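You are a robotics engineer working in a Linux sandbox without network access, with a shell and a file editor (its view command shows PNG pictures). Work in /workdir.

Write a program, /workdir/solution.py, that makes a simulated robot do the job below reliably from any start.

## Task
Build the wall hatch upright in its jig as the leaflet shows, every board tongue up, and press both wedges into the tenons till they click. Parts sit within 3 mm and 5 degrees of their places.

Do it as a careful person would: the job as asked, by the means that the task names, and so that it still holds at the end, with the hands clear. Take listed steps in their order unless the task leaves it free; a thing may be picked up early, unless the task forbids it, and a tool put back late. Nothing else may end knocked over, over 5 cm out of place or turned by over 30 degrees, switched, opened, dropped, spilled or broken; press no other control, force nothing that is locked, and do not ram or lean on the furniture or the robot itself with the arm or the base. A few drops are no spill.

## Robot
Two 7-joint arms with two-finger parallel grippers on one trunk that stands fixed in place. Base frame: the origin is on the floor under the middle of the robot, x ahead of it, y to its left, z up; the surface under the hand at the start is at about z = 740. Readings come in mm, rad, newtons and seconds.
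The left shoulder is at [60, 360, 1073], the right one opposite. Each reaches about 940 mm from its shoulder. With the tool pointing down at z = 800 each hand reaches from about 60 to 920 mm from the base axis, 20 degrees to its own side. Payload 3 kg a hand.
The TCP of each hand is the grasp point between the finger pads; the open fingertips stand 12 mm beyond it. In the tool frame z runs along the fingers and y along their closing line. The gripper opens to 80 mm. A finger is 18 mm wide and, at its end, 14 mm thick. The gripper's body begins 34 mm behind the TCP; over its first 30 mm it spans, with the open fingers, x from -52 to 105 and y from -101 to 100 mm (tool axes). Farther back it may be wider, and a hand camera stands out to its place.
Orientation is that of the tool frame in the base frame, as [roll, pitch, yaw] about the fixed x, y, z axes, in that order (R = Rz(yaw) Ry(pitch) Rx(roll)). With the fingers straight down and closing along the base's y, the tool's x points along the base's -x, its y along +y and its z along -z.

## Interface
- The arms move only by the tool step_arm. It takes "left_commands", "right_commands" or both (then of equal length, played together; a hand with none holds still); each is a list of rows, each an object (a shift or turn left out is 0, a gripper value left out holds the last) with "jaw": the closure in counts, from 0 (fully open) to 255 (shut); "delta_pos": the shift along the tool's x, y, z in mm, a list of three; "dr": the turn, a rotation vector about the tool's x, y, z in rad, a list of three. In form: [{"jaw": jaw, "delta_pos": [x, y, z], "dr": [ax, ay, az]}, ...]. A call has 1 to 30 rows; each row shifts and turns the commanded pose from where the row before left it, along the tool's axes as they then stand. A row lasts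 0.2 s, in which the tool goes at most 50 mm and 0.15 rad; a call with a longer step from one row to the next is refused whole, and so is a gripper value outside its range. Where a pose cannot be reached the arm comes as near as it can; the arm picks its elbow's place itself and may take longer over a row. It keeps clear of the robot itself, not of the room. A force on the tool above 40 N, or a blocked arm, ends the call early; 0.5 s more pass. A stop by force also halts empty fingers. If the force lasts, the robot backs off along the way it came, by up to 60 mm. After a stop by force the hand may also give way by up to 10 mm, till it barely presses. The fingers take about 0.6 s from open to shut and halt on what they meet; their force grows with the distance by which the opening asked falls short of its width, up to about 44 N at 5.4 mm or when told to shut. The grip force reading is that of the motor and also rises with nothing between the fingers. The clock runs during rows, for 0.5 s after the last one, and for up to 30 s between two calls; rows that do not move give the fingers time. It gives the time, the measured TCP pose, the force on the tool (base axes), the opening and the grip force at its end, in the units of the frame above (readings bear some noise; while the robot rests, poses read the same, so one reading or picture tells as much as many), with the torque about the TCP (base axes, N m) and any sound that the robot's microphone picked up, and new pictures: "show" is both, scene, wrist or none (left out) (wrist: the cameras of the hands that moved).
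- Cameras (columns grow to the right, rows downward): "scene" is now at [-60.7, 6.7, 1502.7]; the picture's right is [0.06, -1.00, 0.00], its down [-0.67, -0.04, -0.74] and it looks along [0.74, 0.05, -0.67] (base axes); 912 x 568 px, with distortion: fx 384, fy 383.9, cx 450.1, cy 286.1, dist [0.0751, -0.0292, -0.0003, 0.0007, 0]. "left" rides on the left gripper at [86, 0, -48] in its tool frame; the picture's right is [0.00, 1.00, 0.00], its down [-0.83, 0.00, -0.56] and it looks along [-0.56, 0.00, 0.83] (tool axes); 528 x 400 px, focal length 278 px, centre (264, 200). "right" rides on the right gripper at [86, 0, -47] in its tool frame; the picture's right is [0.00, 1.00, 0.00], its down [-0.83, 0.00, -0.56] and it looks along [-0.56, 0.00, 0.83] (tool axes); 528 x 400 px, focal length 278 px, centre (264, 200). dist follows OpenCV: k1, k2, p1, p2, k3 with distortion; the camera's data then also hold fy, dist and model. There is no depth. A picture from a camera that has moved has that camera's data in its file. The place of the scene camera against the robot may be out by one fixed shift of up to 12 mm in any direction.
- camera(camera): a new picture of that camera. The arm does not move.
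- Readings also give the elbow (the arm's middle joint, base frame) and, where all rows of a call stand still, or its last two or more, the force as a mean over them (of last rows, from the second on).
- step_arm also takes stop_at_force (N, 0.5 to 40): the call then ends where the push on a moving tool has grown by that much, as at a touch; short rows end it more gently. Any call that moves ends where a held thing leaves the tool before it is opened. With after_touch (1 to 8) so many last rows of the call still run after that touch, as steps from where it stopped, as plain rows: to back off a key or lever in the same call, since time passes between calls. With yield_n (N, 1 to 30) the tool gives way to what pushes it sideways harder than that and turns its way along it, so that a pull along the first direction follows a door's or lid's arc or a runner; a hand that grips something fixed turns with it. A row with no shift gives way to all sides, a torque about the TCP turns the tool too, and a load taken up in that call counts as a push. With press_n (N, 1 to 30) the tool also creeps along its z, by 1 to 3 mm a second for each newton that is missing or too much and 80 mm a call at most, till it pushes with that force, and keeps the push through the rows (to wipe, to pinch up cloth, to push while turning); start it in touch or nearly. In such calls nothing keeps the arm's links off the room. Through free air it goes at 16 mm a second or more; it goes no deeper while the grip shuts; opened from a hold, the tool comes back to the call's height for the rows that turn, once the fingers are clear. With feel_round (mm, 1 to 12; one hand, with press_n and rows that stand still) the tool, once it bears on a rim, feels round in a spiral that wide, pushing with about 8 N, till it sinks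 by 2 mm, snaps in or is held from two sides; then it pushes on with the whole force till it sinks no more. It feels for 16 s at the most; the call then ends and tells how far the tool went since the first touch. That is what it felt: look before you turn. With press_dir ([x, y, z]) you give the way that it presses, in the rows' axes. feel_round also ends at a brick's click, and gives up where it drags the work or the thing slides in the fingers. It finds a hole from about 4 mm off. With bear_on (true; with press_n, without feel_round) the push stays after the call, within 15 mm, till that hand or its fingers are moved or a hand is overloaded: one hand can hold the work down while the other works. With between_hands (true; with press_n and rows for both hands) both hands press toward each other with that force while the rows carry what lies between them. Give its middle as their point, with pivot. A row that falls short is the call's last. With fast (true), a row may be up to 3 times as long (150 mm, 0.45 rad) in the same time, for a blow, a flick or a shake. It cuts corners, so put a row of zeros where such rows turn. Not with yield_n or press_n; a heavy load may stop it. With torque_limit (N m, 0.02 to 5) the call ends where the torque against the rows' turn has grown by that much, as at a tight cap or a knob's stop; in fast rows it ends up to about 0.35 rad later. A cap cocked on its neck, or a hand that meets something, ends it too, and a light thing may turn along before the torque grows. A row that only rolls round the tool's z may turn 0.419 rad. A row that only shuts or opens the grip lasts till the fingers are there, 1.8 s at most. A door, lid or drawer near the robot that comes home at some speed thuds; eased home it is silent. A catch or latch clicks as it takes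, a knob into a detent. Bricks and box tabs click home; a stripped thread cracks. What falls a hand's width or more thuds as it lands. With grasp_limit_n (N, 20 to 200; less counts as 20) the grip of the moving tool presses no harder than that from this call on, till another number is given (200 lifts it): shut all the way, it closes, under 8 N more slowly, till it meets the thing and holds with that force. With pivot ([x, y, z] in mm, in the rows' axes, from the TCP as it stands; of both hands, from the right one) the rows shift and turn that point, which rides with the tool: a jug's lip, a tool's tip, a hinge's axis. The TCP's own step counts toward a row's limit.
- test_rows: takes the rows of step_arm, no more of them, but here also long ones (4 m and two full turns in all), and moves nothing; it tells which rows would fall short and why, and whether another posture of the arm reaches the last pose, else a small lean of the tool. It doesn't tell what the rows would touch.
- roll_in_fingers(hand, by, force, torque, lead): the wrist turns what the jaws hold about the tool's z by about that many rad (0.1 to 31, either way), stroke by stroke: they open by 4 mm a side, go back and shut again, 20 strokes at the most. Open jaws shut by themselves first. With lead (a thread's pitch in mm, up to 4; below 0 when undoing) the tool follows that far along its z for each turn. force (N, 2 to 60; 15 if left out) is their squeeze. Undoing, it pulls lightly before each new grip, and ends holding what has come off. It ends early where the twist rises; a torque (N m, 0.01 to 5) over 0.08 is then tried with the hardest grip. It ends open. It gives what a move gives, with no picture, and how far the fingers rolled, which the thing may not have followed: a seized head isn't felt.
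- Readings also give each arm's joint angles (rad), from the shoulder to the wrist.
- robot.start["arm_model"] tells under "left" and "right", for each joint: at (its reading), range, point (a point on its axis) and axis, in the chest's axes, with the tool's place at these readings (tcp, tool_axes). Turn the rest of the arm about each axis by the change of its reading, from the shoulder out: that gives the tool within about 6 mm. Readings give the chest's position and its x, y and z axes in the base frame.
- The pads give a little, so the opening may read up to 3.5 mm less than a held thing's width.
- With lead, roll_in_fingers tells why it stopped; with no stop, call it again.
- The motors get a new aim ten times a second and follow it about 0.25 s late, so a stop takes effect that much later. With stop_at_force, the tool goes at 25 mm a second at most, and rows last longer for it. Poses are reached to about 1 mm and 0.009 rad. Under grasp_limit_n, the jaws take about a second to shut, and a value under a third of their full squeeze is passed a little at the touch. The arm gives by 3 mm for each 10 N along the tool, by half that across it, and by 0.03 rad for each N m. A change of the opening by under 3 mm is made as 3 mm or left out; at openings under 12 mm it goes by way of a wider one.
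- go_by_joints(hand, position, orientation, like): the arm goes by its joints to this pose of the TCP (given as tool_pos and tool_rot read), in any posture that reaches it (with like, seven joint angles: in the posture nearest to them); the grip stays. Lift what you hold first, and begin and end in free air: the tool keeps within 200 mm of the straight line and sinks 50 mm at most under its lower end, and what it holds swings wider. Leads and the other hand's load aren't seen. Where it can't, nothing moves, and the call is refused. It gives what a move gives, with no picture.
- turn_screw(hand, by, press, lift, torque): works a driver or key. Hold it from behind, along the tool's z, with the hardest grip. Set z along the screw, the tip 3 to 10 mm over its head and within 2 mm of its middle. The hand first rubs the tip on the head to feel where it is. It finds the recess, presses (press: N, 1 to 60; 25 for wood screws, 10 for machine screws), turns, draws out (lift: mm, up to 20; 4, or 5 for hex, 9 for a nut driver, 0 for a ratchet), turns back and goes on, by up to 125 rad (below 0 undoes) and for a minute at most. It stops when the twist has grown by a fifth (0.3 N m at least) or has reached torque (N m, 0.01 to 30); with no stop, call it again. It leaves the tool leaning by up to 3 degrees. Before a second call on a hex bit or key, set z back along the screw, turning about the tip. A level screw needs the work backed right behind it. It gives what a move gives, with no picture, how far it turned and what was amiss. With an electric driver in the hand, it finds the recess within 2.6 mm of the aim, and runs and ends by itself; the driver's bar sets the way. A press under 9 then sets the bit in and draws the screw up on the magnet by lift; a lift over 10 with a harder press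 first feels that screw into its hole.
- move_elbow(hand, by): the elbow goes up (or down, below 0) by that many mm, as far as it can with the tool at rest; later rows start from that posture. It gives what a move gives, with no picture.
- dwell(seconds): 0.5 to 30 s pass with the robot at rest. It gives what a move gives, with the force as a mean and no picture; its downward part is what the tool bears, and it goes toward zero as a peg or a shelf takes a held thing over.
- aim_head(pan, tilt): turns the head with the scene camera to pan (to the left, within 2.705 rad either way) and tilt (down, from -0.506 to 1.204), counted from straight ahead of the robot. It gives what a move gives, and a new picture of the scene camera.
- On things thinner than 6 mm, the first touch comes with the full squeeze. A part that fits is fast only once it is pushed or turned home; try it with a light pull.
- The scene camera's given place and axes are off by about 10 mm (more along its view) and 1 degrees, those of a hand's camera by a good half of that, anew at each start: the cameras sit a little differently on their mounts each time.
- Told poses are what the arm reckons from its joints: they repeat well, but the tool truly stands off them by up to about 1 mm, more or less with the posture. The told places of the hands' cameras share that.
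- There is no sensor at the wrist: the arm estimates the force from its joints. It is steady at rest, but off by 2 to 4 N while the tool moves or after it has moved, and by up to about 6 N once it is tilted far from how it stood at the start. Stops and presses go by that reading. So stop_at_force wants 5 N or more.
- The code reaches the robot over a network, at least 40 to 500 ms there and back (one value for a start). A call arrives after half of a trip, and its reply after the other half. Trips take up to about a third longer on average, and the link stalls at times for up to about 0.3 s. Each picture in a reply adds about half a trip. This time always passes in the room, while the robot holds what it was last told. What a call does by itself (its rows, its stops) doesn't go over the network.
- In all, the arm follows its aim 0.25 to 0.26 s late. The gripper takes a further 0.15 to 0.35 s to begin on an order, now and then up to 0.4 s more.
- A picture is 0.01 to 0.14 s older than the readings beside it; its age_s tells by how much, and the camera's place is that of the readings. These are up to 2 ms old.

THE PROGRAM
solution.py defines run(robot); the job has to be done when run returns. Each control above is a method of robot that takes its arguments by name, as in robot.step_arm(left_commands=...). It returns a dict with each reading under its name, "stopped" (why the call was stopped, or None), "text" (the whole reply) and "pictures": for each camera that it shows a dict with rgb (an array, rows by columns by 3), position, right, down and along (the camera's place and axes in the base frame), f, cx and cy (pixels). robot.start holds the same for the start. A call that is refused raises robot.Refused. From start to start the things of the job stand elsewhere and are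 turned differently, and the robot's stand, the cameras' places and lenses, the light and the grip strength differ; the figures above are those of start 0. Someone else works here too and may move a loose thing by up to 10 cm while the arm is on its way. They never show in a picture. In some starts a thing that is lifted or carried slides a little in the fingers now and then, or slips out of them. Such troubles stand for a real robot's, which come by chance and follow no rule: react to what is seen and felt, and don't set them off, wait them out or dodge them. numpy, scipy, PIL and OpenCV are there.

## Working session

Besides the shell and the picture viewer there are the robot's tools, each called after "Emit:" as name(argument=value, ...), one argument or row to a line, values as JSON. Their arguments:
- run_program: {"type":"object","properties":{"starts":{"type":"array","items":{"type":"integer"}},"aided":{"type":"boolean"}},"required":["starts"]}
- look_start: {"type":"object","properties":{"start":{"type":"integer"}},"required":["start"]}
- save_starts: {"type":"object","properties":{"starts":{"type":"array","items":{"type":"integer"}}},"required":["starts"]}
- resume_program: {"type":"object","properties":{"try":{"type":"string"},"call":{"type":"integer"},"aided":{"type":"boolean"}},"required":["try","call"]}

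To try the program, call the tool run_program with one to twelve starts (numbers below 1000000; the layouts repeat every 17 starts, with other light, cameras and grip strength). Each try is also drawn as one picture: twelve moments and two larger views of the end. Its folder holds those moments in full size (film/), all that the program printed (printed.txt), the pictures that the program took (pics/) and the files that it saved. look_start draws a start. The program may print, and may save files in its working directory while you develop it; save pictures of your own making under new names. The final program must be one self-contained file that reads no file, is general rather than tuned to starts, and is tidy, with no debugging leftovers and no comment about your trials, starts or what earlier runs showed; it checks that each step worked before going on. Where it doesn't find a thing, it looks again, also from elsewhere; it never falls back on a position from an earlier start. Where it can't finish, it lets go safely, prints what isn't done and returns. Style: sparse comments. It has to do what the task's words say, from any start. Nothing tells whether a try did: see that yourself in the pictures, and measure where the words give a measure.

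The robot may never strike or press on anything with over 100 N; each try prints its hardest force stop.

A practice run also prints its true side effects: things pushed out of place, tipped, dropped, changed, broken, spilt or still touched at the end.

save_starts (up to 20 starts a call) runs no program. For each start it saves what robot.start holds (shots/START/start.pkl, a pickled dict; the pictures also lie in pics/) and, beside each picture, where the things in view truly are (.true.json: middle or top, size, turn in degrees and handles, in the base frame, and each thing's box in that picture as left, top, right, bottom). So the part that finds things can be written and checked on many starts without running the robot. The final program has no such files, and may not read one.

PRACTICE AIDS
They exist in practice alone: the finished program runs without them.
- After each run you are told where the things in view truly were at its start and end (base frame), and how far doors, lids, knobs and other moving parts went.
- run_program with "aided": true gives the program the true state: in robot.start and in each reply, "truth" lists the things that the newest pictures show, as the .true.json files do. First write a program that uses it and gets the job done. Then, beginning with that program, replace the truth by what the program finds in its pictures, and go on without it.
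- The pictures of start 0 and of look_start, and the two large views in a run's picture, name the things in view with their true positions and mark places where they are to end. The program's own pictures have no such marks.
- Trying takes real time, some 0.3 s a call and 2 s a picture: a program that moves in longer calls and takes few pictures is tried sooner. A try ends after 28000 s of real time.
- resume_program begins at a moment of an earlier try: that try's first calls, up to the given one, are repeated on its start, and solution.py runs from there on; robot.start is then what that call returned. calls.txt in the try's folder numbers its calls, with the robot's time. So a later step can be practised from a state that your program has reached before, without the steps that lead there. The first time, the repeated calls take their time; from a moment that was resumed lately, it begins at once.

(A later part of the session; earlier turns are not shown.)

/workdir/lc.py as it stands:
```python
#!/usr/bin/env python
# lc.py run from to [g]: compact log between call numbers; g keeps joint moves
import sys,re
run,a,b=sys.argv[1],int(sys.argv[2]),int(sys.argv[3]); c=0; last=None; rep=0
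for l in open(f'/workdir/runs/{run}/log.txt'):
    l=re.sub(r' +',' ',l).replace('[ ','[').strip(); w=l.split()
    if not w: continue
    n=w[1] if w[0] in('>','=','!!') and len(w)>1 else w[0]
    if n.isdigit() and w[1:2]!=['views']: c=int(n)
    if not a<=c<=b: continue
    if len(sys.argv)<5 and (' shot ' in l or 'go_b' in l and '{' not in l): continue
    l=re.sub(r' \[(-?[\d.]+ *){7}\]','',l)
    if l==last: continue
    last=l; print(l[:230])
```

```bash
cd /workdir && ./lc.py 029_start105 190 257 | grep -v "stops so far.*}$" | cut -c1-200; cat src/e_find.py
```

```text
> 191 measure left [] {}
2 views stile[785. -112.2 949.4] E(289 0.80 0.53 1.00)
in hand change stile[785. -112.2 949.4] 0.1s
truth grooved stile [785.0, -112.0, 952.0] 90.0 0
> 193 hand_over left [right stile]
> 198 measure left [] {'stay': True}
2 views stile[671.4 -69. 891.3] E(368 0.71 0.42 1.00)
2 views stile[663.2 -77.5 893.4] E(211 0.45 0.17 1.00)
2 views stile[662. -82.8 891. ] E(331 0.70 nan 1.00)
in hand change stile[671.4 -69. 891.3] 1.2s
truth grooved stile [672.0, -67.0, 892.0] 143.0 89
> 205 measure right [] {}
2 views stile[670.6 -68.9 890.8] E(276 0.77 0.65 0.84)
in hand change stile[670.6 -68.9 890.8] 0.2s
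truth grooved stile [672.0, -67.0, 891.0] 143.0 89
> 207 insert right right stile . [0. 0. 0.] 0
> 209 measure right [[tongued rail[785.5 -1.2 768.5] jig[785.8 -1.1 745.8]] 0.8] {}
3 views stile[785.1 -113.9 942.1] E(507 0.75 0.44 0.85)
3 views stile[784.2 -113.4 941.2] E(414 0.63 0.37 0.86)
in hand change stile[785.1 -113.9 942.1] 4.0s
truth grooved stile [784.0, -114.0, 940.0] 90.0 180
= 225 lower right 936.0 9 -> 0.3
= 226 lower right 915.0 16 -> 4.0
= 226 enter right right stile 918.0 0 -> True
> 228 confirm right stile stile[785.3 -112.9 894. ] left
> 228 locate_seated stile[785.3 -112.9 894. ] [tongued rail[785.6 -0.9 768.5] jig[785.8 -1.1 745.8]] left 1
1 views stile[785.7 -113.7 894.7] E(320 0.80 nan 1.00)
PLACED right stile cpu 114
= 229 plan_pick [pale board[643.8 -305. 765.2] pale board[693.9 -305. 765.5] pale board[794.1 -305.2 765.4] pale board[844.2 -305.5 765.1] ..5] [board 1] 1.0 -> [pale board[693.9 -305. 765.5] right 85
> 229 grasp pale board[693.9 -305. 765.5] right 85 0 . 9
> 232 check_pick right pale board[693.9 -305. 765.5]
1 views pale board[695. -305. 765.8] E(664 0.61 nan 1.00)
> 237 measure right [] {}
2 views pale board[694.4 -305.2 820.9] E(539 0.73 0.63 0.90)
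in hand change pale board[694.4 -305.2 820.9] 1.1s
truth pale hatch board [695.0, -306.0, 824.0] -90.0 0
> 241 insert right board 1 . [0. 0. 0.] 40
> 244 measure right [[stile[786.1 110.9 894.3] stile[785.6 -113.1 894.3]] 0.8] {}
3 views pale board[745.2 0.1 1025.6] E(816 0.71 0.65 0.93)
in hand change pale board[745.2 0.1 1025.6] 2.0s
truth pale hatch board [745.0, 0.0, 1028.0] 90.0 0
= 252 lower right 1018.9 9 -> 0.1
> 252 measure right [[stile[786.1 111.7 894.3] stile[785.2 -112.6 894.3]]] {'stay': True}
2 views pale board[785.2 -0.5 1008.7] E(589 0.76 0.76 0.89)
in hand change pale board[785.2 -0.5 1008.7] 0.3s
truth pale hatch board [785.0, -1.0, 1012.0] 90.0 0
= 255 lower right 853.9 16 -> -0.4
= 255 enter right board 1 813.9 40 -> True
> 257 confirm board 1 pale board[785.7 -0.3 803.8] left
DROP 257 blind board 1
!! 257 confirm Lost lost track of a pale board
> 257 search [board 1]
> 257 look_round 330


# ---------------------------------------------------------------- finding things

BINS = 12
OUTLOOKS = unit(RANDOM.normal(size=(300, 3)))


@functools.lru_cache(24)
def edge_strengths(view):
    """How clear an edge is near each pixel, for each direction."""
    logs = np.log(view.smooth) @ CONTRASTS
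    gx, gy = cv2.Sobel(logs, -1, 1, 0, scale=1 / 8), cv2.Sobel(logs, -1, 0, 1, scale=1 / 8)
    y, x = np.mgrid[-5:6, -5:6]
    maps = []
    for angle in np.arange(BINS) * np.pi / BINS:
        c, s = np.float32([np.cos(angle), np.sin(angle)])
        along, across = x * c + y * s, y * c - x * s
        streak = np.exp(-along ** 2 / 14 - across ** 2 / 0.4)
        a, b = (cv2.filter2D(g, -1, streak / streak.sum()) for g in (gx, gy))
        slope, crosswise = (np.sqrt(g ** 2 @ np.ones(3, np.float32)) for g in (b * c - a * s, a * c + b * s))
        ridge = slope >= cv2.dilate(slope, np.uint8((abs(along) < 0.6) & (abs(across) < 1.5)))
        strength = edge_strength(slope - 1.5 * crosswise) * ridge
        maps.append(cv2.GaussianBlur(cv2.dilate(strength, np.ones((3, 3))), (0, 0), 0.7))
    return np.uint8(np.array(maps) * 255)


class Clues:
    """The edges of one colour that a picture shows beside the known things."""

    def __init__(self, view, colour, known):
        self.view, eye = view, view.pose[:3, 3]
        rows, columns = np.mgrid[1:view.size[1]:3, 1:view.size[0]:3]
        far = eye + 1000 * view.rays(np.stack([columns, rows], -1).reshape(-1, 2))
        free = np.uint8(~hidden(eye, far, view.blockers)).reshape(rows.shape)
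        free = cv2.resize(free, view.size, interpolation=cv2.INTER_NEAREST)
        for thing in known:
            free[tuple(np.int32(view.outline(thing, known, 1).pixels + 0.5).T[::-1])] = 0
        free = cv2.erode(free, np.ones((5, 5)))
        coloured = np.uint8(matches(view.tints - view.bench_tint, colour))
        coloured = cv2.dilate(cv2.medianBlur(coloured, 3), np.ones((7, 7)))
        odds = np.int8(50 * np.log(MISS + np.linspace(0, 3, 256)))
        self.odds = np.pad(odds[edge_strengths(view) * coloured] * np.int8(free), ((0, 0), (1, 1), (1, 1)))
        grey = np.uint8(np.clip(110 * np.log(view.smooth[..., 1] / 27), 0, 255))
        ends = cv2.createLineSegmentDetector().detect(grey)[0]
        ends = np.zeros((0, 2, 2)) if ends is None else ends.reshape(-1, 2, 2)
        useful = sample(free * coloured, np.linspace(ends[:, 0], ends[:, 1], 9)).mean(0) > 0.4 if len(ends) else False
        self.segments = unit(view.rays(ends[useful & (norm(ends[:, 0] - ends[:, 1], axis=1) > 15)]))
        self.planes = unit(np.cross(self.segments[:, 0], self.segments[:, 1]))

    def look_up(self, poses, points, tangents):
        """The log odds of edges at some points, for each of many poses."""
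        view = self.view
        lens = np.array([[view.focal, 0, view.centre[0] + 1.5], [0, view.focal, view.centre[1] + 1.5], [0, 0, 1]])
        P = np.float32(lens @ (inv(view.pose) @ poses)[:, :3]).swapaxes(0, 1)
        (u, v, w), (du, dv, dw) = P[..., :3] @ np.float32(points.T) + P[..., 3:], P[..., :3] @ np.float32(tangents.T)
        u, v = u / w.clip(1), v / w.clip(1)
        bins = np.int32(np.arctan2(dv - v * dw, du - u * dw) * (BINS / np.pi) + BINS + 0.5) % BINS
        rows, columns = np.int32(v.clip(0, view.size[1] + 1)), np.int32(u.clip(0, view.size[0] + 1))
        return self.odds[bins, rows, columns] / np.float32(50)


@functools.cache
def sketch(kind):
    """A few of a kind's edge points, with the short edges well represented, and how well each shows from each side."""

    def showing(n, ways):
        facing = (kind.faces[n] @ ways.T > 0).all(1).T
        sight_lines = kind.points[n, None] + ways[:, None, None] * np.geomspace(0.3, 200, 14)[:, None]
        return ~kind.contains(sight_lines).any(2) * (1 - 0.7 * facing)

    lengthwise = abs(kind.tangents @ kind.length) > 0.9
    weights = showing(slice(None), OUTLOOKS[:30]).mean(0) ** 2
    weights *= np.where(lengthwise, 2 / lengthwise.sum(), 1 / (~lengthwise).sum())
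    n = np.searchsorted(np.cumsum(weights), (np.arange(160) + 0.5) / 160 * weights.sum())
    return kind.points[n], kind.tangents[n], np.float32(showing(n, OUTLOOKS))


def likeness(clues, kind, poses):
    points, tangents, showing = sketch(kind)
    total = np.zeros(len(poses))
    for clue, n in itertools.product(clues, np.array_split(np.arange(len(poses)), 1 + len(poses) // 1000)):
        toward = ((clue.view.pose[:3, 3] - poses[n, :3, 3])[:, None] @ poses[n, :3, :3])[:, 0] - kind.middle
        total[n] += (clue.look_up(poses[n], points, tangents) * showing[(toward @ OUTLOOKS.T).argmax(1)]).sum(1)
    return total


def straight_edges(clues, region, longest):
    """Frames, z along the edge, on the straight edges that several pictures show within a box."""
    lines = [np.zeros((0, 2, 3))]
    for a, b in itertools.permutations(clues, 2):
        i, j = np.nonzero(abs(a.planes @ b.planes.T) < 0.985)
        eye, other_eye, planes = a.view.pose[:3, 3], b.view.pose[:3, 3], b.planes[j, None]
        ends = eye + (planes @ (other_eye - eye) / ((a.segments[i] * planes).sum(2) + 1e-9))[..., None] * a.segments[i]
        sides = (np.cross(b.segments[j], (ends.mean(1) - other_eye)[:, None]) * planes).sum(2)
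        lengths = norm(ends[:, 0] - ends[:, 1], axis=1)
        lines.append(ends[(sides[:, 0] > 0) & (sides[:, 1] < 0) & (depth_in(ends, [region]) > 0).all(1)
                          & (lengths > 0.1 * longest + 10) & (lengths < longest + 8)])
    lines = np.concatenate(lines)
    middles, ways = lines.mean(1), lines[:, 1] - lines[:, 0]
    stretched = np.zeros((len(lines), 4, 4))
    stretched[:, :3, 2], stretched[:, :3, 3], stretched[:, 3, 3] = ways, middles, 1
    merit = sum(clue.look_up(stretched, np.linspace(-Z, Z, 16) * 0.55, np.tile(Z, (16, 1))).mean(1) for clue in clues)
    merit, ways, found = merit * norm(ways, axis=1) ** 0.5, unit(ways), []
    while len(found) < 120 and merit.max(initial=0) > 0:
        i = merit.argmax()
        found.append(aimed(middles[i], ways[i], np.cross(Z + 1e-3, ways[i])))
        in_line = norm(np.cross(lines - middles[i], ways[i]), axis=2).max(1) < 2
        merit[in_line & (norm(middles - middles[i], axis=1) < longest / 2)] = 0
    return np.reshape(found, (-1, 4, 4))


def along_edges(kind, lines):
    """Poses that lay one of the kind's long edges on one of the lines."""
    across = np.cross(X, kind.length)
    corners = [aimed(carry(kind.hull[0], a * X + b * across), c * kind.length, X)
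               for a in (1, -1) for b in (1, -1) for c in (1, -1)[:3 - len(kind.flips)]]
    rolls = np.array([turn(Z, roll) for roll in range(0, 360, 15)])
    return (lines[:, None, None] @ rolls[:, None] @ inv(corners)).reshape(-1, 4, 4)


def leeway(kind, mm):
    """Spreads of shift and turn, in the part's axes, that move its edges by about so much."""
    return mm, np.degrees(mm / np.where(kind.length, 20, kind.size.max() / 2))


def shaken(kind, poses, mm, count=50):
    """Each pose and some others near it."""
    draws = RANDOM.normal(size=(2, len(poses), count, 3)) * np.linspace(0, 1.3, count)[:, None]
    shifts, turns = (draw * spread for draw, spread in zip(draws, leeway(kind, mm)))
    moves = np.tile(np.eye(4), (len(poses), count, 1, 1))
    moves[..., :3, 3] = shifts
    moves[..., :3, :3] = Rotation.from_rotvec(turns.reshape(-1, 3), degrees=True).as_matrix().reshape(-1, count, 3, 3)
    return poses[:, None] @ frame(kind.middle) @ moves @ frame(-kind.middle)


def best_guesses(clues, kind, poses, ground=None, count=4):
    """Thins out and improves rough poses of a kind down to a few; with ground, to those that rest on these boxes."""

    def best_of(choices, keep):
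        flat = choices.reshape(-1, 4, 4)
        merit = np.full(len(flat), -np.inf)
        n = slice(None) if ground is None else abs(clearance(flat[:, None] @ kind.hull[:1], ground, 20.0) - 1.5) < 7.5
        merit[n] = likeness(clues, kind, flat[n])
        merit = merit.reshape(choices.shape[:2])
        poses, merit, kept = choices[np.arange(len(choices)), merit.argmax(1)], merit.max(1), []
        marks = (poses @ kind.hull[0])[:, :3] @ [[1, -1, 1], [1, -1, -1], [1, -1, 1], [1, 1, 1]]
        while len(kept) < keep and merit.max() > -np.inf:
            kept.append(merit.argmax())
            merit[norm(marks - marks[kept[-1]], axis=1).max(1) < 5] = -np.inf
        return poses[kept]

    slides = np.array([frame(kind.length * d) for d in np.arange(-40, 41) * kind.size.max() / 90])
    poses = best_of(poses[:, None], 25 * count) if len(poses) else poses
    for mm, keep in ((1.8, 6), (1.2, 3), (0.7, 1)):
        if len(poses):
            poses = best_of(poses[:, None] @ slides, 2 * keep * count)
            poses = best_of(shaken(kind, poses, mm), keep * count)
    return poses


def refit(views, thing, others, mm=1.5):
    doubt = Doubt(leeway(thing.kind, mm), (thing, thing.pose @ frame(thing.kind.middle)))
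    fit(views, [thing], [doubt], others, tries=6)


def gap_between(thing, pose):
    """How far a thing's corners are from where they would be at another pose."""
    corners = carry(thing.kind.hull[0], CORNERS)
    there = carry(pose, corners)
    return min(norm(carry(thing.pose @ flip, corners) - there, axis=1).max() for flip in thing.kind.flips)


def identify(views, guess, kinds, others):
    """The best reading of a guess: as any look-alike kind, either way round."""
    readings = []
    for kind, half_turn in itertools.product(kinds, [np.eye(4)] + [turn(axis, 180) for axis in (X, Y, Z)]):
        if kind.colour == guess.kind.colour and sorted(kind.size)[:2] == sorted(guess.kind.size)[:2]:
            thing = Thing(kind, guess.pose @ guess.kind.core @ half_turn @ inv(kind.core))
            if not any(t.kind is kind and gap_between(t, thing.pose) < 5 for t in readings):
                readings.append(thing)
    for thing in readings:
        refit(views, thing, others)
    return max(readings, key=lambda thing: evidence(views, thing, others).merit)


def levelled(thing):
    """Takes out a slight roll about the long axis, which the pictures tell poorly."""
    core = thing.pose @ thing.kind.core
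    roll = (np.degrees(np.arctan2(core[2, 1], core[2, 0])) + 45) % 90 - 45
    if abs(roll) < 7 and abs(core[2, 2]) < 0.5:
        thing.pose = core @ turn(Z, roll) @ inv(thing.kind.core)
    return thing


def find_part(views, kinds, known, bench, region):
    """The likeliest part of one of the kinds in the pictures, besides the known things."""
    ground, guesses = [bench, *grown(boxes_of(known), -2)], []
    for colour in {kind.colour for kind in kinds}:
        clues = [Clues(view, colour, known) for view in views]
        for kind in (kind for kind in kinds if kind.colour == colour):
            seeds = along_edges(kind, straight_edges(clues, region, kind.size.max()))
            guesses += [Thing(kind, pose) for pose in best_guesses(clues, kind, seeds, ground)]
    for guess in guesses:
        refit(views, guess, known)
    verdicts = {guess: evidence(views, guess, known) for guess in guesses}
    for guess in sorted(guesses, key=lambda guess: -verdicts[guess].odds):
        if verdicts[guess].colour > 0.7 and verdicts[guess].odds > 0:
            thing = identify(views, guess, kinds, known)
            if evidence(views, thing, known).proves(thing.kind):
                return levelled(thing)
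    return None


CELL, REACH = 4, 950


def bench_grid(height):
    return np.stack([*np.mgrid[400:1250:CELL, -800:800:CELL], np.full((213, 400), height)], -1)


def from_above(views, colour, height):
    """For each cell of a level grid over the bench, how many views show the colour there, and how many show it."""
    grid = bench_grid(height)
    coloured, shown = np.zeros((2, *grid.shape[:2]), np.float32)
    for view in views:
        tints, inside = view.tints_at(grid.reshape(-1, 3))
        coloured += (inside & matches(tints, colour)).reshape(shown.shape)
        shown += inside.reshape(shown.shape)
    return coloured, shown


def bench_tint(view, table):
    tints, shown = view.tints_at(bench_grid(table)[50:150, 75:-75].reshape(-1, 3))
    return view.bench_tint + np.median(tints[shown], 0) if shown.any() else view.bench_tint


def find_fixture(views, kind, known, table):
    """A rough pose for a green fixture, by its footprint."""
    grid, foot = bench_grid(table + 14), carry(kind.hull[0], -Z)[2]
    green, shown = from_above(views, GREEN, table + 14)
    green = green / shown.clip(1) * (depth_in(grid - Z * 10, boxes_of(known)) < -25)
    green *= grid[..., 0] < REACH
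    offsets = np.stack([*np.mgrid[-50:51, -50:51] * CELL, np.full((101, 101), foot + 4)], -1)
    best, pose = 0, None
    for yaw in range(-88, 90, 4):
        depth = depth_in(carry(turn(Z, -yaw), offsets), kind.hull[:3] @ np.diag([1, 1, 100, 1]))
        template = (depth > 0) - 0.5 * ((depth < -8) & (depth > -25))
        score = cv2.filter2D(np.float32(green), -1, template / (depth > 0).sum(), borderType=cv2.BORDER_CONSTANT)
        if score.max() > best:
            x, y, _ = grid.reshape(-1, 3)[score.argmax()]
            best, pose = score.max(), shift(x, y, table - foot) @ turn(Z, yaw)
    return Thing(kind, pose) if best > 0.2 else None
```

```bash
cd /workdir && cat src/d_fit.py; cat off.py; cat sh.py; cat ev.py
```

```text
# ---------------------------------------------------------------- fitting shapes to pictures

CONTRASTS = np.float32([[0.33, 1.5, 0], [0.33, -1.5, 0.7], [0.33, 0, -0.7]])


Outline = collections.namedtuple('Outline', 'points pixels normals pixels_per_mm lengthwise rim')


class View:
    """One picture and the camera's pose for it."""

    def __init__(self, picture, pose, blockers, bench_tint=0.0):
        self.pose, self.blockers, self.rgb, self.bench_tint = pose, blockers, picture['rgb'], bench_tint
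        self.focal, self.centre = picture['f'], np.array([picture['cx'], picture['cy']]) - 0.5
        self.size = np.array(self.rgb.shape[1::-1])

    def smooth(self):
        return cv2.GaussianBlur(self.rgb.astype(np.float32), (0, 0), 0.6) + 20

    def tints(self):
        return -np.diff(np.log(cv2.GaussianBlur(self.smooth, (0, 0), 0.8)))

    def tints_at(self, points):
        """The tints, against the bench's, where some points lie in the picture, and which of them lie in it."""
        pixels, shown = self.project(points)
        return self.tints[tuple(np.int32(pixels.clip(0, self.size - 1) + 0.5).T[::-1])] - self.bench_tint, shown

    def project(self, points):
        seen = carry(inv(self.pose), points)
        pixels = seen[..., :2] / np.maximum(seen[..., 2:], 1) * self.focal + self.centre
        return pixels, (seen[..., 2] > 12) & (abs(pixels - self.size / 2) < self.size / 2 - 3).all(-1)

    def shows(self, points, boxes):
        return self.project(points)[1] & ~hidden(self.pose[:3, 3], points, np.concatenate([self.blockers, boxes]))

    def rays(self, pixels):
        return np.append((pixels - self.centre) / self.focal, np.ones_like(pixels[..., :1]), -1) @ self.pose[:3, :3].T

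    def outline(self, thing, others, spacing=5.0):
        """The edge points of a thing that this view should show, so many pixels apart."""
        kind, eye = thing.kind, self.pose[:3, 3]
        points = carry(thing.pose, kind.points)
        pixels, shown = self.project(points)
        steps = self.project(points + EDGE_STEP * kind.tangents @ thing.pose[:3, :3].T)[0] - pixels
        n = np.nonzero(shown & (np.diff(np.cumsum(norm(steps, axis=1) * shown) // spacing, prepend=0) > 0))[0]
        toward = unit(carry(inv(thing.pose), eye) - kind.points[n])
        n = n[~kind.contains(kind.points[n, None] + toward[:, None] * np.geomspace(0.3, 200, 22)[:, None]).any(1)]
        blockers = np.concatenate([self.blockers, boxes_of(t for t in others if t is not thing)])
        for nearer, margin in ((2, 0), (10, MARGIN)):
            n = n[~hidden(eye, points[n] + nearer * unit(eye - points[n]), grown(blockers, margin))]
        normals, depths = unit(steps[n, ::-1] * [1, -1]), (points[n] - eye) @ self.pose[:3, 2]
        slopes = np.column_stack([normals * self.focal, -(normals * (pixels[n] - self.centre)).sum(1)])
        pixels_per_mm = slopes / depths[:, None] @ self.pose[:3, :3].T
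        rim = (kind.faces[n] @ carry(inv(thing.pose), eye) < (kind.faces[n] @ kind.points[n, :, None])[..., 0]).any(1)
        return Outline(points[n], pixels[n], normals, pixels_per_mm, abs(kind.tangents[n] @ kind.length) > 0.9, rim)

    def edges_near(self, pixels, normals, reach):
        """Offsets along the normals and strengths of the few clearest edges."""
        offsets = np.arange(-2 * reach - 2, 2 * reach + 3) / 2
        across = pixels[:, None] + offsets[:, None] * normals[:, None]
        along = normals[:, None, ::-1] * [1, -1]
        profiles = sum(sample(self.smooth, across + k * along) for k in (-3, -1.5, 0, 1.5, 3))
        slope = norm((profiles[:, 2:] - profiles[:, :-2]) / cv2.blur(profiles, (13, 1))[:, 1:-1] @ CONTRASTS, axis=2)
        before, here, after = slope[:, :-2], slope[:, 1:-1], slope[:, 2:]
        places = offsets[2:-2] + 0.25 * (after - before) / np.maximum(2 * here - before - after, 1e-6)
        strengths = edge_strength(here) * ((here > before) & (here >= after))
        best = np.argsort(-strengths, axis=1)[:, :2 + reach // 4]
        return np.take_along_axis(places.clip(-99, 99), best, 1), np.take_along_axis(strengths, best, 1)


def matches(tints, colour):
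    return (abs(tints - colour[0]) < colour[1]).all(-1)


def sample(image, pixels):
    return cv2.remap(image, pixels.astype(np.float32), None, cv2.INTER_LINEAR, borderMode=cv2.BORDER_REPLICATE)


def edge_strength(slope):
    excess = np.maximum(slope - 0.012, 0)
    return excess / (excess + 0.05)


class Doubt:
    """An unknown move shared by some things or views: its spread in mm and degrees, in a frame for each."""

    def __init__(self, spread, *owners):
        self.spread = np.append(np.broadcast_to(spread[0], 3), np.radians(np.broadcast_to(spread[1], 3)))
        self.frames = dict(owners)


MISS, HIT, BLUR = 0.35, 5.0, 0.7
MARGIN, SHAPE_ERROR, TRUST = 1.5, 0.3, 0.15


def agreement(moves, places, strengths, blur):
    """How likely each edge found in the picture is the expected one, and the gaps to them."""
    gaps = places - moves[..., None]
    return HIT * BLUR / blur * strengths * np.exp(-0.5 * (gaps / blur) ** 2), gaps


def settle(J, places, strengths, sharpest, at, tries):
    """The best values of the unknowns, in units of their spreads, where J tells how they move the edges from at."""
    J, places, strengths, sharpest = (v.astype(np.float32) for v in (J, places, strengths, sharpest[:, None]))
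    reach = np.float32(abs(places[strengths > 0]).max(initial=1))
    wide = sharpest + np.minimum(norm(J, axis=1), reach / 2)[:, None] / 4

    def merit(z, blur, rows=slice(None)):
        odds = agreement((z - at).astype(np.float32) @ J[rows].T, places[rows], strengths[rows], blur[rows])[0]
        return np.log(MISS + odds.sum(-1)).mean(-1) * len(J) * TRUST / 2 - 0.5 * (z ** 2).sum(-1)

    z = at[None]
    if tries > 1:
        drawn = RANDOM.normal(size=(60 * tries, len(at))) * RANDOM.uniform(0.2, 1.3, (60 * tries, 1))
        z = np.vstack([at, drawn[np.argsort(-merit(drawn, wide, slice(0, None, 1 + len(J) // 250)))[:tries]]])
    for share in np.linspace(1, -0.4, 14).clip(0):
        blur = sharpest * (wide / sharpest) ** np.float32(share)
        odds, gaps = agreement((z - at).astype(np.float32) @ J.T, places, strengths, blur)
        weights = odds / (MISS + odds.sum(-1, keepdims=True)) * TRUST / blur ** 2
        normal = (J.T * weights.sum(-1)[:, None]) @ J + np.eye(len(at))
        z = z + np.linalg.solve(normal, ((weights * gaps).sum(-1) @ J - z)[..., None])[..., 0]
    return z[merit(z, sharpest).argmax()]


def motion(points, owner, doubts):
    """How points that ride with an owner move for each unknown: (points, 3, unknowns)."""
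    moves = np.zeros((len(points), 3, len(doubts), 6))
    for i, doubt in enumerate(doubts):
        if owner in doubt.frames:
            axes, origin = doubt.frames[owner][:3, :3], doubt.frames[owner][:3, 3]
            moves[:, :, i, :3], moves[:, :, i, 3:] = axes, np.cross(axes.T, (points - origin)[:, None]).swapaxes(1, 2)
            moves[:, :, i] *= doubt.spread
    return moves.reshape(len(points), 3, 6 * len(doubts))


def sensitivity(view, thing, line, doubts):
    """How many pixels each point of an outline moves for each unknown."""
    moves = motion(line.points, thing, doubts) - motion(line.points, view, doubts)
    return (line.pixels_per_mm[:, None] @ moves)[:, 0]


def wobble(view):
    """Doubt about where the arm held the camera."""
    return Doubt((0.8, 0.15), (view, view.pose))


def information(view, things, doubts, others):
    """What a picture from there should tell about the unknowns."""
    doubts = doubts + [wobble(view)]
    H = np.diag([0.0] * 6 * (len(doubts) - 1) + [1.0] * 6)
    for thing in things:
        line = view.outline(thing, others, 10)
        J = sensitivity(view, thing, line, doubts) / np.hypot(1.2, 0.6 * norm(line.pixels_per_mm, axis=1))[:, None]
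        H += (J.T * np.where(line.rim, 1, 0.3)) @ J
    return H[:-6, :-6] - H[:-6, -6:] @ inv(H[-6:, -6:]) @ H[-6:, :-6]


def fit(views, things, doubts, others, tries=24):
    """Moves things and views within their doubts, so that the things' edges fall on those in the pictures."""
    before = {owner: owner.pose for doubt in doubts for owner in doubt.frames}
    z = np.zeros(6 * len(doubts))
    for reach in (36, 6, 3):
        lines = [(view, thing, view.outline(thing, {*things, *others}, 9 if reach > 6 else 5))
                 for view in views for thing in things]
        lines = [row for row in lines if len(row[2].points)]
        if not lines:
            return
        J = np.concatenate([sensitivity(*row, doubts) for row in lines])
        near = int(min(reach, 3 + 2.5 * np.percentile(norm(J, axis=1), 90)))
        edges = [view.edges_near(line.pixels, line.normals, near) for view, _, line in lines]
        places, strengths = map(np.concatenate, zip(*edges))
        blur = np.concatenate([np.hypot(BLUR, SHAPE_ERROR * norm(line.pixels_per_mm, axis=1)) for _, _, line in lines])
        z = settle(J, places, strengths, blur, z, tries if reach > 6 else 1)
        for owner, pose in before.items():
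            owner.pose = pose
        for doubt, values in zip(doubts, z.reshape(-1, 6)):
            for owner, F in doubt.frames.items():
                owner.pose = F @ twist(values * doubt.spread) @ inv(F) @ owner.pose


class Evidence(collections.namedtuple('Evidence', 'odds long_edges short_edges colour')):
    @property
    def merit(self):
        return self.odds * np.nan_to_num([self.long_edges, self.short_edges], nan=0.5).sum()

    @property
    def speaks_against(self):
        least_colour = 0.3 if self.long_edges > 0.55 else 0.75
        return self.long_edges < 0.33 or self.short_edges < 0.22 or self.colour < least_colour

    @property
    def convinces(self):
        return self.odds > 10 and not self.speaks_against

    def proves(self, kind):
        """Whether it is enough for a part that was not known to be there."""
        return self.convinces and self.odds > 40 + kind.size.max() / 2 and self.long_edges > 0.42 and self.colour > 0.8

    def betrays(self, kind):
        """Whether inner edges give away a board in its seat, where its outline may fade into the background."""
        return kind in (PALE_BOARD, SLOTTED_BOARD) and self.odds > 100 and self.colour > 0.7

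    @property
    def refutes(self):
        return self.long_edges < 0.25 or self.colour < 0.5 and self.long_edges < 0.5


def evidence(views, thing, others):
    """The log odds that the pictures show a thing, and how much of its edges and colour shows (nan: out of sight)."""
    odds, long_edges, short_edges, colour = 0.0, [], [], []
    body, taken = carry(thing.pose, thing.kind.inside), boxes_of(t for t in others if t is not thing)
    for view in views:
        line = view.outline(thing, others)
        line = Outline(*(column[depth_in(line.points, taken) < -1.5] for column in line))
        if len(line.points):
            places, strengths = view.edges_near(line.pixels, line.normals, 3)
            odds += np.log(MISS + agreement(np.zeros(len(places)), places, strengths, BLUR)[0].sum(1)).sum()
            hits = (strengths * np.exp(-0.5 * places ** 2)).max(1)
            long_edges.extend(hits[line.lengthwise & line.rim])
            short_edges.extend(hits[~line.lengthwise & line.rim])
            colour.extend(matches(view.tints_at(body[view.shows(body, taken)])[0], thing.kind.colour))
    shares = [np.mean(seen) if len(seen) > 7 else np.nan for seen in (long_edges, short_edges, colour)]
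    return Evidence(odds, *shares)
from tools import *
import time, json, os
exec(source())
BYNAME={k.name:k for k in [JIG,HOLDER,RACK,*PARTS]}
class R:
    class Refused(Exception): pass
def six(T): return np.r_[T[:3,3],np.degrees(rotation_vector(T[:3,:3]))].round(2)
def job_at(f):
    r=R(); r.start=pickle.load(open('shots/0/start.pkl','rb'))
    J=Job(r); d=pickle.load(open(f,'rb')); J.d=d
    J.things=[Thing(BYNAME[n],p) for n,p in d['things']]; J.jig=J.things[0]
    J.searching=False; J.sides=(-480,480); J.last_seen=J.jig.middle
    for k in ('front','table','unexplored','sides'):
        if k in d: setattr(J,k,d[k])
    J.placed.update({n:J.things[i] for n,i in d.get('placed',{}).items()})
    for a in J.arms:
        s=d['arms'][a.name]; a.q,a.pose,a.aim,a.width,a.mount,a.bench_tint=s['q'],s['pose'],s['pose'],s['width'],s['mount'],s['tint']
        if s['load'] is not None: a.hold(J.things[s['load']],inv(J.things[s['load']].pose)@a.pose)
    return J
def load(f,like=None):
    J=job_at(f); d=J.d; a=J.arms[d['cam']=='right']; p=dict(d['picture']); p['rgb']=cv2.imdecode(p['rgb'],1); a.picture=p
    if like is not None:
        b=like.arms[d['cam']=='right']; a.mount,a.bench_tint=b.mount,b.bench_tint
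    v=a.view_from(a.pose,a.width); v.J=J; v.arm=a; v.name=f; v.d=d
    return v
def draw(v,things,k=2,others=None):
    im=cv2.resize(np.ascontiguousarray(v.rgb[...,::-1]),None,fx=k,fy=k,interpolation=cv2.INTER_CUBIC)
    for t in things:
        px=v.outline(t,things if others is None else others,12/k).pixels
        for p in px: cv2.circle(im,tuple((((p+.5)*k-.5)*16).round().astype(int).tolist()),10,(0,255,255) if t.kind.colour==GREEN else (255,0,0),-1,cv2.LINE_AA,4)
    cv2.putText(im,v.name.split('/')[-1][:-4],(4,14),0,.45,(0,0,255),1,cv2.LINE_AA)
    return im
def grid(ims,cols,out='v/a.png'):
    ims=list(ims)
    while len(ims)%cols: ims.append(ims[0]*0)
    cv2.imwrite(out,np.vstack([np.hstack(ims[i:i+cols]) for i in range(0,len(ims),cols)]))
def pk(run,n): return glob.glob(f'runs/{run:03d}_*/{n:03d}_*.pkl' if isinstance(run,int) else f'runs/{run}/{n:03d}_*.pkl')[0]
#!/usr/bin/env python
# sh.py run cols scale n... [@n: draw the things as known at that shot]
from off import *
run,cols,k=sys.argv[1],int(sys.argv[2]),float(sys.argv[3])
at=[a for a in sys.argv[4:] if a[0]=='@']; ns=[int(a) for a in sys.argv[4:] if a[0] not in '@-']
if '-r' in sys.argv: ns=[n for n in range(ns[0],ns[1]+1) if glob.glob(f'runs/{run}/{n:03d}_*.pkl')]
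J=job_at(pk(run,int(at[0][1:]))) if at else None
views=[load(pk(run,n)) for n in ns]
grid([draw(v,[] if '-n' in sys.argv else (J or v.J).things,k) for v in views],cols)
#!/usr/bin/env python
# ev.py run [from to]: main events only
import sys,re
run=sys.argv[1]; a,b=(int(sys.argv[2]),int(sys.argv[3])) if len(sys.argv)>2 else (0,9999); c=0
for l in open(f'/workdir/runs/{run}/log.txt'):
    l=re.sub(r' +',' ',l).replace('[ ','[').strip(); w=l.split()
    if not w: continue
    n=w[1] if w[0] in('>','=','!!','DROP') and len(w)>1 else w[0]
    if n.isdigit() and w[1:2]!=['views']: c=int(n)
    if not a<=c<=b: continue
    if w[0] in('DROP','NUDGE','FOUND','still','!!','PLACED') or w[0]=='=' and w[2].startswith('plan') or w[0]=='>' and w[2] in('hand_over','put_down','press_home') or 'stopped' in l and 'go_b' in l:
        l=re.sub(r'plan_(pick|nudge) .* ->',r'\1',l).replace('hatch board','').replace('lost track of a','lost').replace('z-axis','z').replace('x-axis','x')
        print(l[:190])
```

```bash
cd /workdir && export OMP_NUM_THREADS=1 OPENBLAS_NUM_THREADS=1; ls runs/029_start105/ | grep pkl | awk -F_ '$1>=158 && $1<=229' | tr '\n' ' '; ./sh.py 029_start105 3 1 -r 158 180 -n
```

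```text
162_left.pkl 164_left.pkl 167_left.pkl 174_right.pkl 187_left.pkl 192_left.pkl 193_right.pkl 199_left.pkl 200_right.pkl 206_right.pkl 207_left.pkl 210_right.pkl 217_left.pkl 222_left.pkl 229_left.pkl 
```

View /workdir/v/a.png

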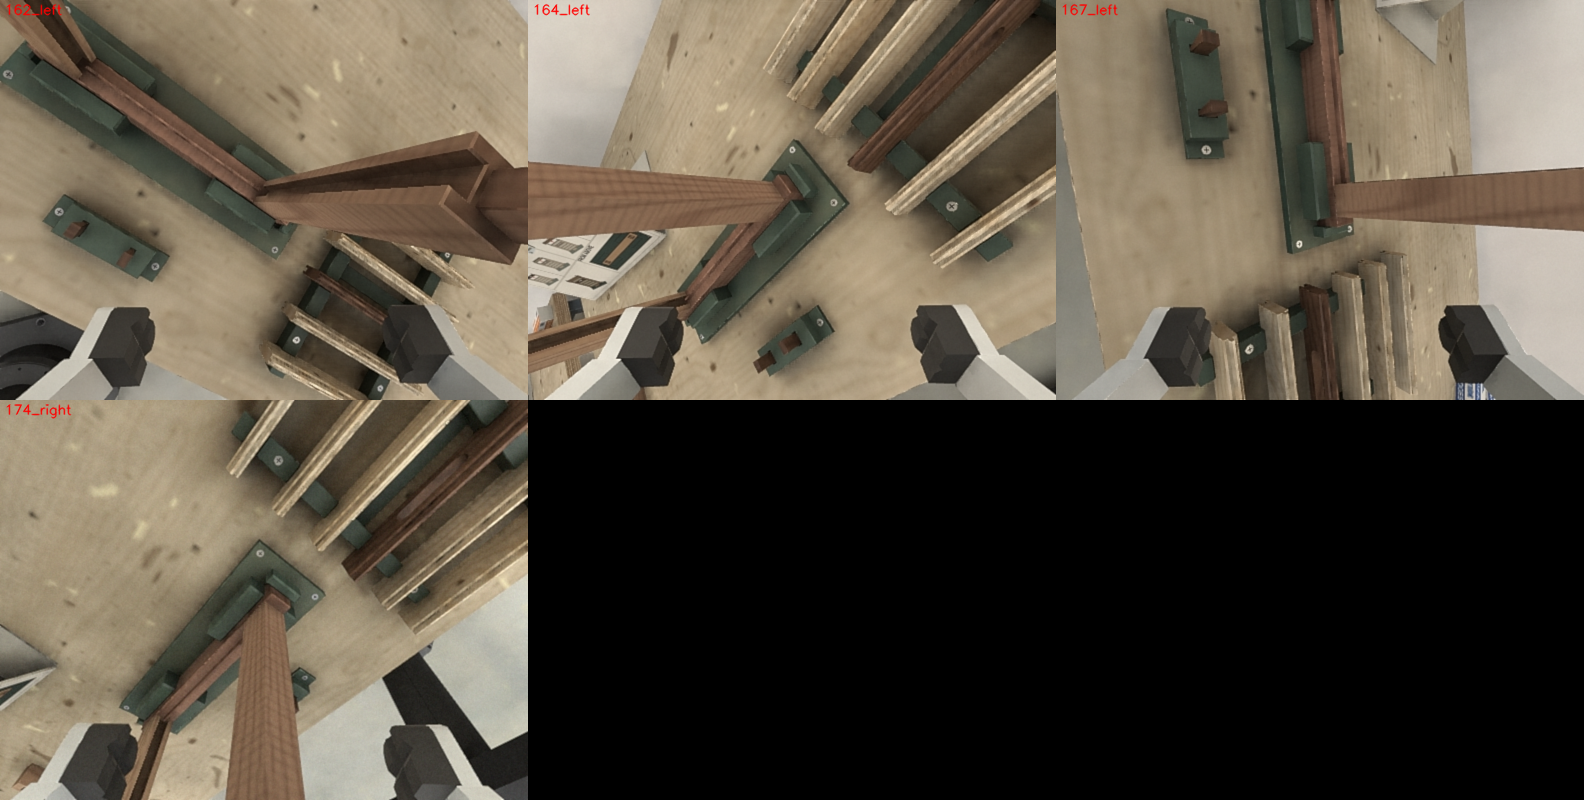

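```bash
cd /workdir && export OMP_NUM_THREADS=1 OPENBLAS_NUM_THREADS=1; ./sh.py 029_start105 3 1.2 192 193 199 200 206 207 210 217 222 -n
```

```text
(no output)
```

View /workdir/v/a.png

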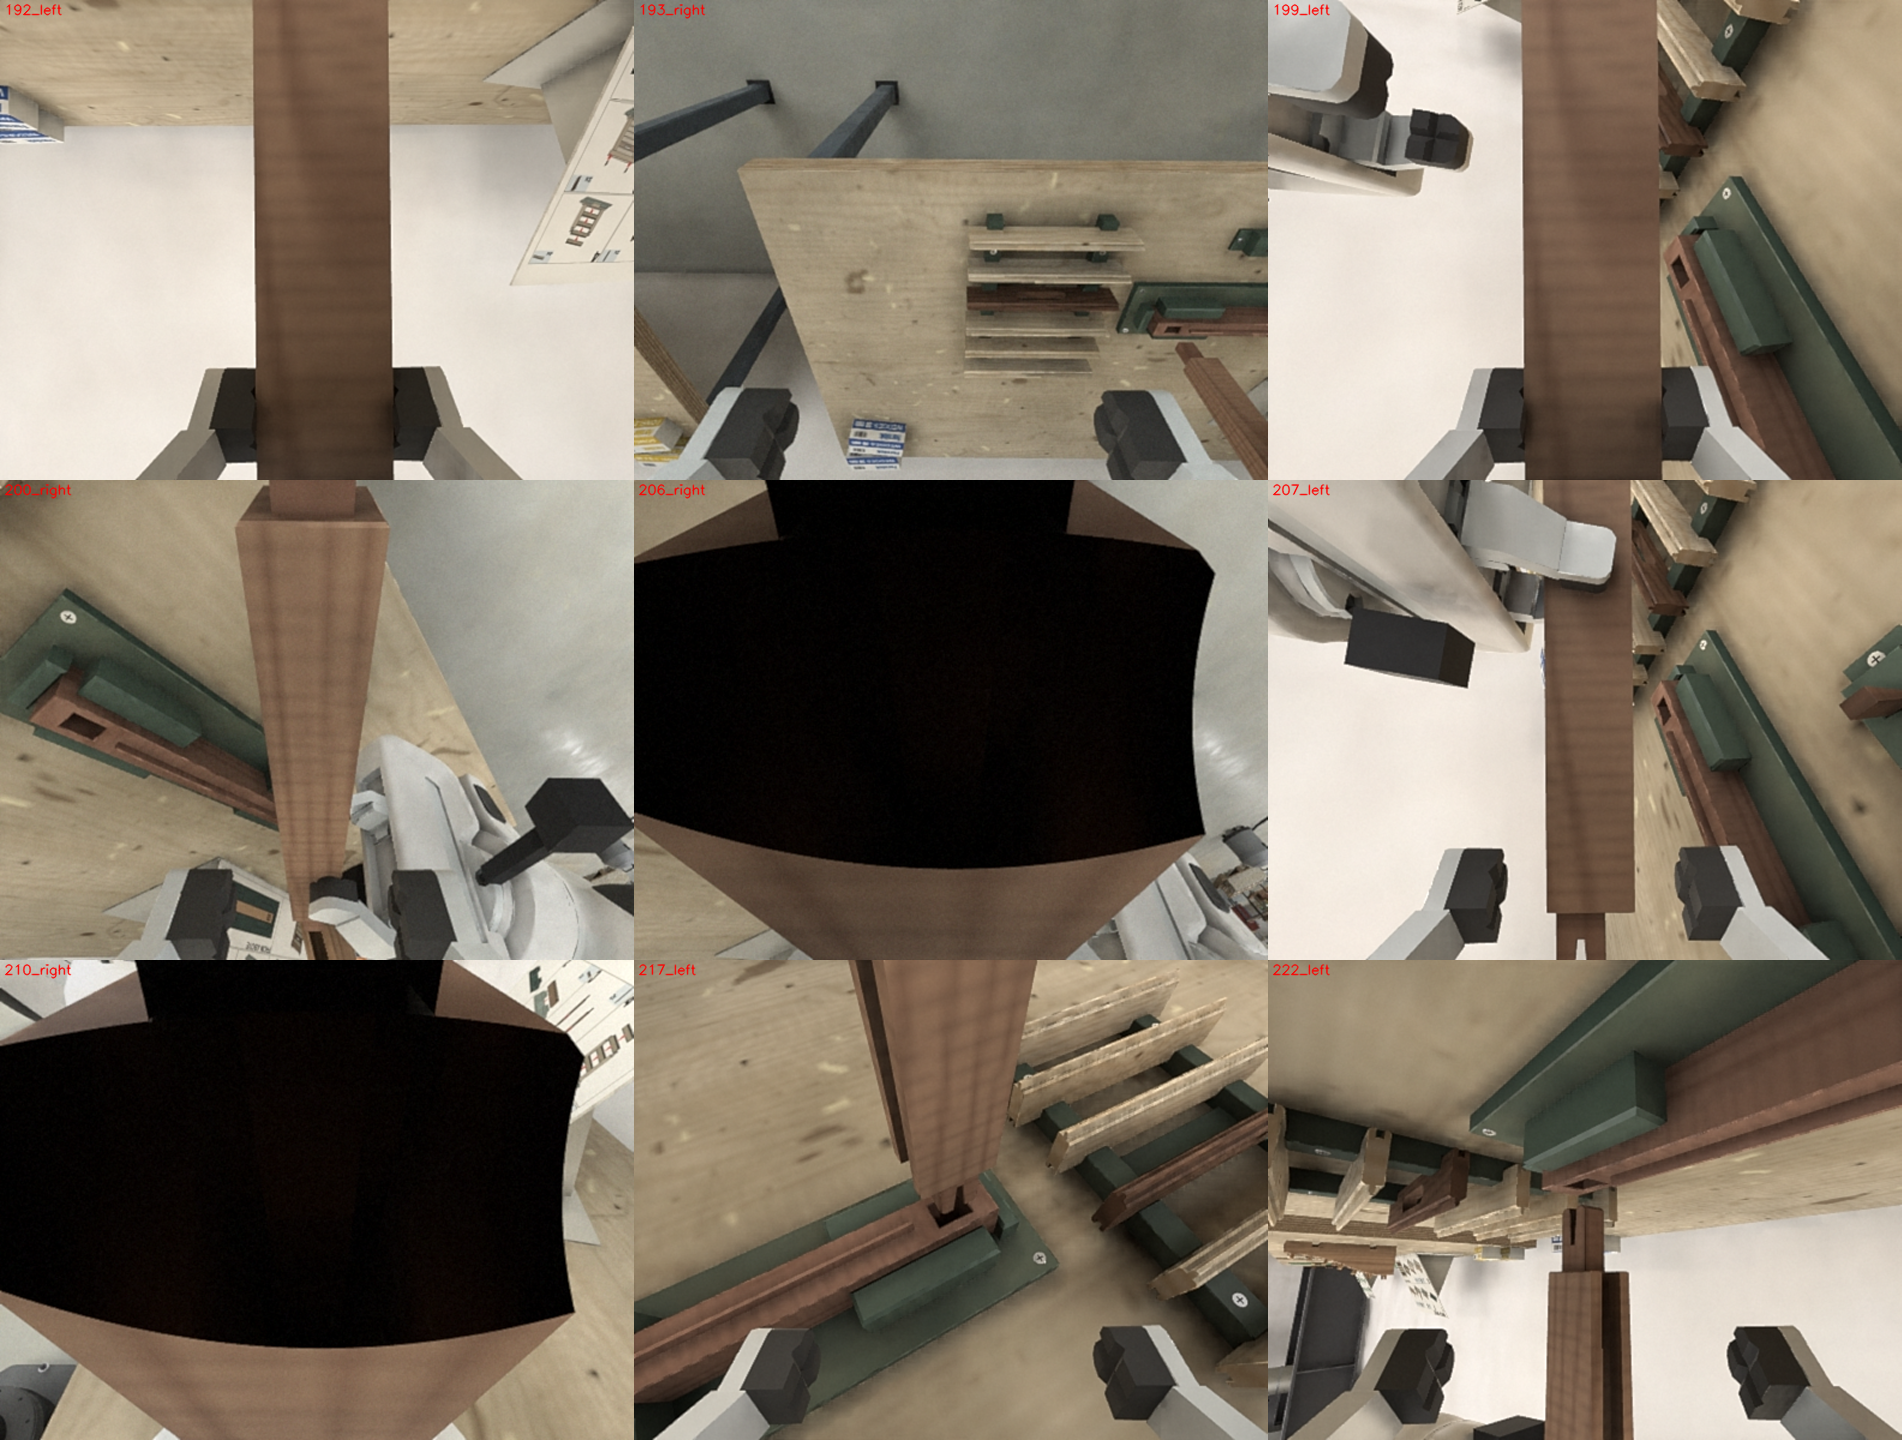

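```bash
cd /workdir && export OMP_NUM_THREADS=1 OPENBLAS_NUM_THREADS=1; cat tools.py | head -40; grep -l "way_round\|identify" t*.py; ls runs | awk -F_ '{print $1}' | uniq -c | tr '\n' ' '; du -sh runs; for r in runs/02[0-9]_*; do echo -n "$(basename $r):$(ls $r | grep -c pkl) "; done
```

```text
import numpy as np, pickle, cv2, sys, glob
np.set_printoptions(precision=2, suppress=True, linewidth=200)
def source(names=None):
    return ''.join(open(f).read() for f in sorted(glob.glob('/workdir/src/[a-y]_*.py')) if names is None or f.split('/')[-1][0] in names)
def scene_proj(p,P):
    C=np.array([p['right'],p['down'],p['along']]).T
    q=(P-np.array(p['position']))@C; xy=q[:,:2]/q[:,2:]
    if 'dist' in p:
        r2=(xy**2).sum(1,keepdims=True); d=p['dist']; xy=xy*(1+d[0]*r2+d[1]*r2*r2)
    return xy*p['f']+[p['cx'],p['cy']], q[:,2]>20
CUBE=np.array([[x,y,z] for x in(-1,1) for y in(-1,1) for z in(-1,1)],float)
def draw_boxes(im,p,boxes,k=2,col=(255,0,0)):
    for B in boxes:
        uv,ok=scene_proj(p,CUBE@B[:3,:3].T+B[:3,3])
        for i in range(8):
            for j in range(i):
                if bin(i^j).count('1')==1 and ok[i] and ok[j]: cv2.line(im,tuple((uv[i]*k).astype(int).tolist()),tuple((uv[j]*k).astype(int).tolist()),col,1,cv2.LINE_AA)
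t43.py
t44.py
      1 002       1 003       1 004       1 005       1 006       1 007       1 008       1 009       1 010       1 011       1 012      12 013      12 014       1 015       1 016       1 017       1 018       1 019       8 020       4 021       1 022       8 023       8 024       1 025       8 026       8 027       8 028       8 029 7.6G	runs
020_start0:139 020_start10:156 020_start2:141 020_start3:95 020_start4:130 020_start5:133 020_start6:165 020_start8:165 021_start1:373 021_start2:308 021_start4:459 021_start5:232 022_start2:150 023_start0:199 023_start11:438 023_start12:193 023_start13:238 023_start3:207 023_start6:384 023_start7:221 023_start9:224 024_start14:178 024_start15:182 024_start16:157 024_start18:173 024_start19:164 024_start21:150 024_start22:139 024_start25:153 025_start14:0 026_start102:134 026_start103:133 026_start104:125 026_start105:133 026_start106:132 026_start107:134 026_start108:155 026_start109:121 027_start110:125 027_start111:134 027_start112:129 027_start113:143 027_start114:166 027_start115:122 027_start116:141 027_start117:150 028_start118:0 028_start5001:0 028_start5002:0 028_start5003:0 028_start5004:0 028_start5005:0 028_start5006:0 028_start5007:0 029_start104:162 029_start105:376 029_start108:271 029_start110:206 029_start113:278 029_start114:344 029_start116:191 029_start5004:252 
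```

```bash
cd /workdir && cat t43.py; echo ------; cat t44.py; df -h . | tail -1
```

```text
from off import *
import re
# seat test on the views of logged searches: the next board seat is empty there, the one below is filled
for f in sorted(glob.glob('runs/02[1-7]*/log.txt')):
    run=f.split('/')[1]; on=False; groups=[]
    for l in open(f):
        if l.startswith('>'):
            on='look_round' in l
            if on: groups.append([])
        m=re.match(r'\s*(\d+) shot',l)
        if on and m: groups[-1].append(int(m[1]))
    for g in groups:
        if len(g)<2: continue
        try: J=job_at(pk(run,g[0]))
        except IndexError: continue
        k=len(J.placed)
        if not 3<=k<=8: continue
        vs=[load(pk(run,n)) for n in g]; seats=[s for st in J.steps for s in st]
        def test(seat,things):
            t=identify(vs,Thing(PALE_BOARD,seat.place()),[PALE_BOARD],things); e=evidence(vs,t,things)
            return '%5.0f %.2f %.2f %.2f'%e+(' B' if e.betrays(PALE_BOARD) else '  ')+('P' if e.proves(PALE_BOARD) else ' ')+('^' if t.pose[2,2]>0 else 'v')
        s=f'{run} {g[0]:4d} n{k-2} empty '+test(seats[k],J.things)
        if k>3 and seats[k-1].kind is PALE_BOARD: s+='  filled '+test(seats[k-1],[t for t in J.things if t is not J.placed[seats[k-1].name]])
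        print(s,flush=True)
------
from t40 import *
r=np.array(sorted(M))
for name,upto,ns in (('b4 r1',6,[352,354,357,361,368,373]),('b4 r2',6,[376,380,385,390,392,394]),('b5(empty)',7,[352,354,357,361,368,373])):
    build(upto); seat=[s for st in J.steps for s in st][upto]; vs=[view(n) for n in ns]
    t=identify(vs,Thing(PALE_BOARD,seat.place()),[PALE_BOARD],J.things); e=evidence(vs,t,J.things)
    print(name,'%5.0f %.2f %.2f %.2f'%e,e.betrays(PALE_BOARD),e.proves(PALE_BOARD),t.pose[2,2].round(2),t.middle)
/dev/vda        252G  9.1G   73G  12% /
```

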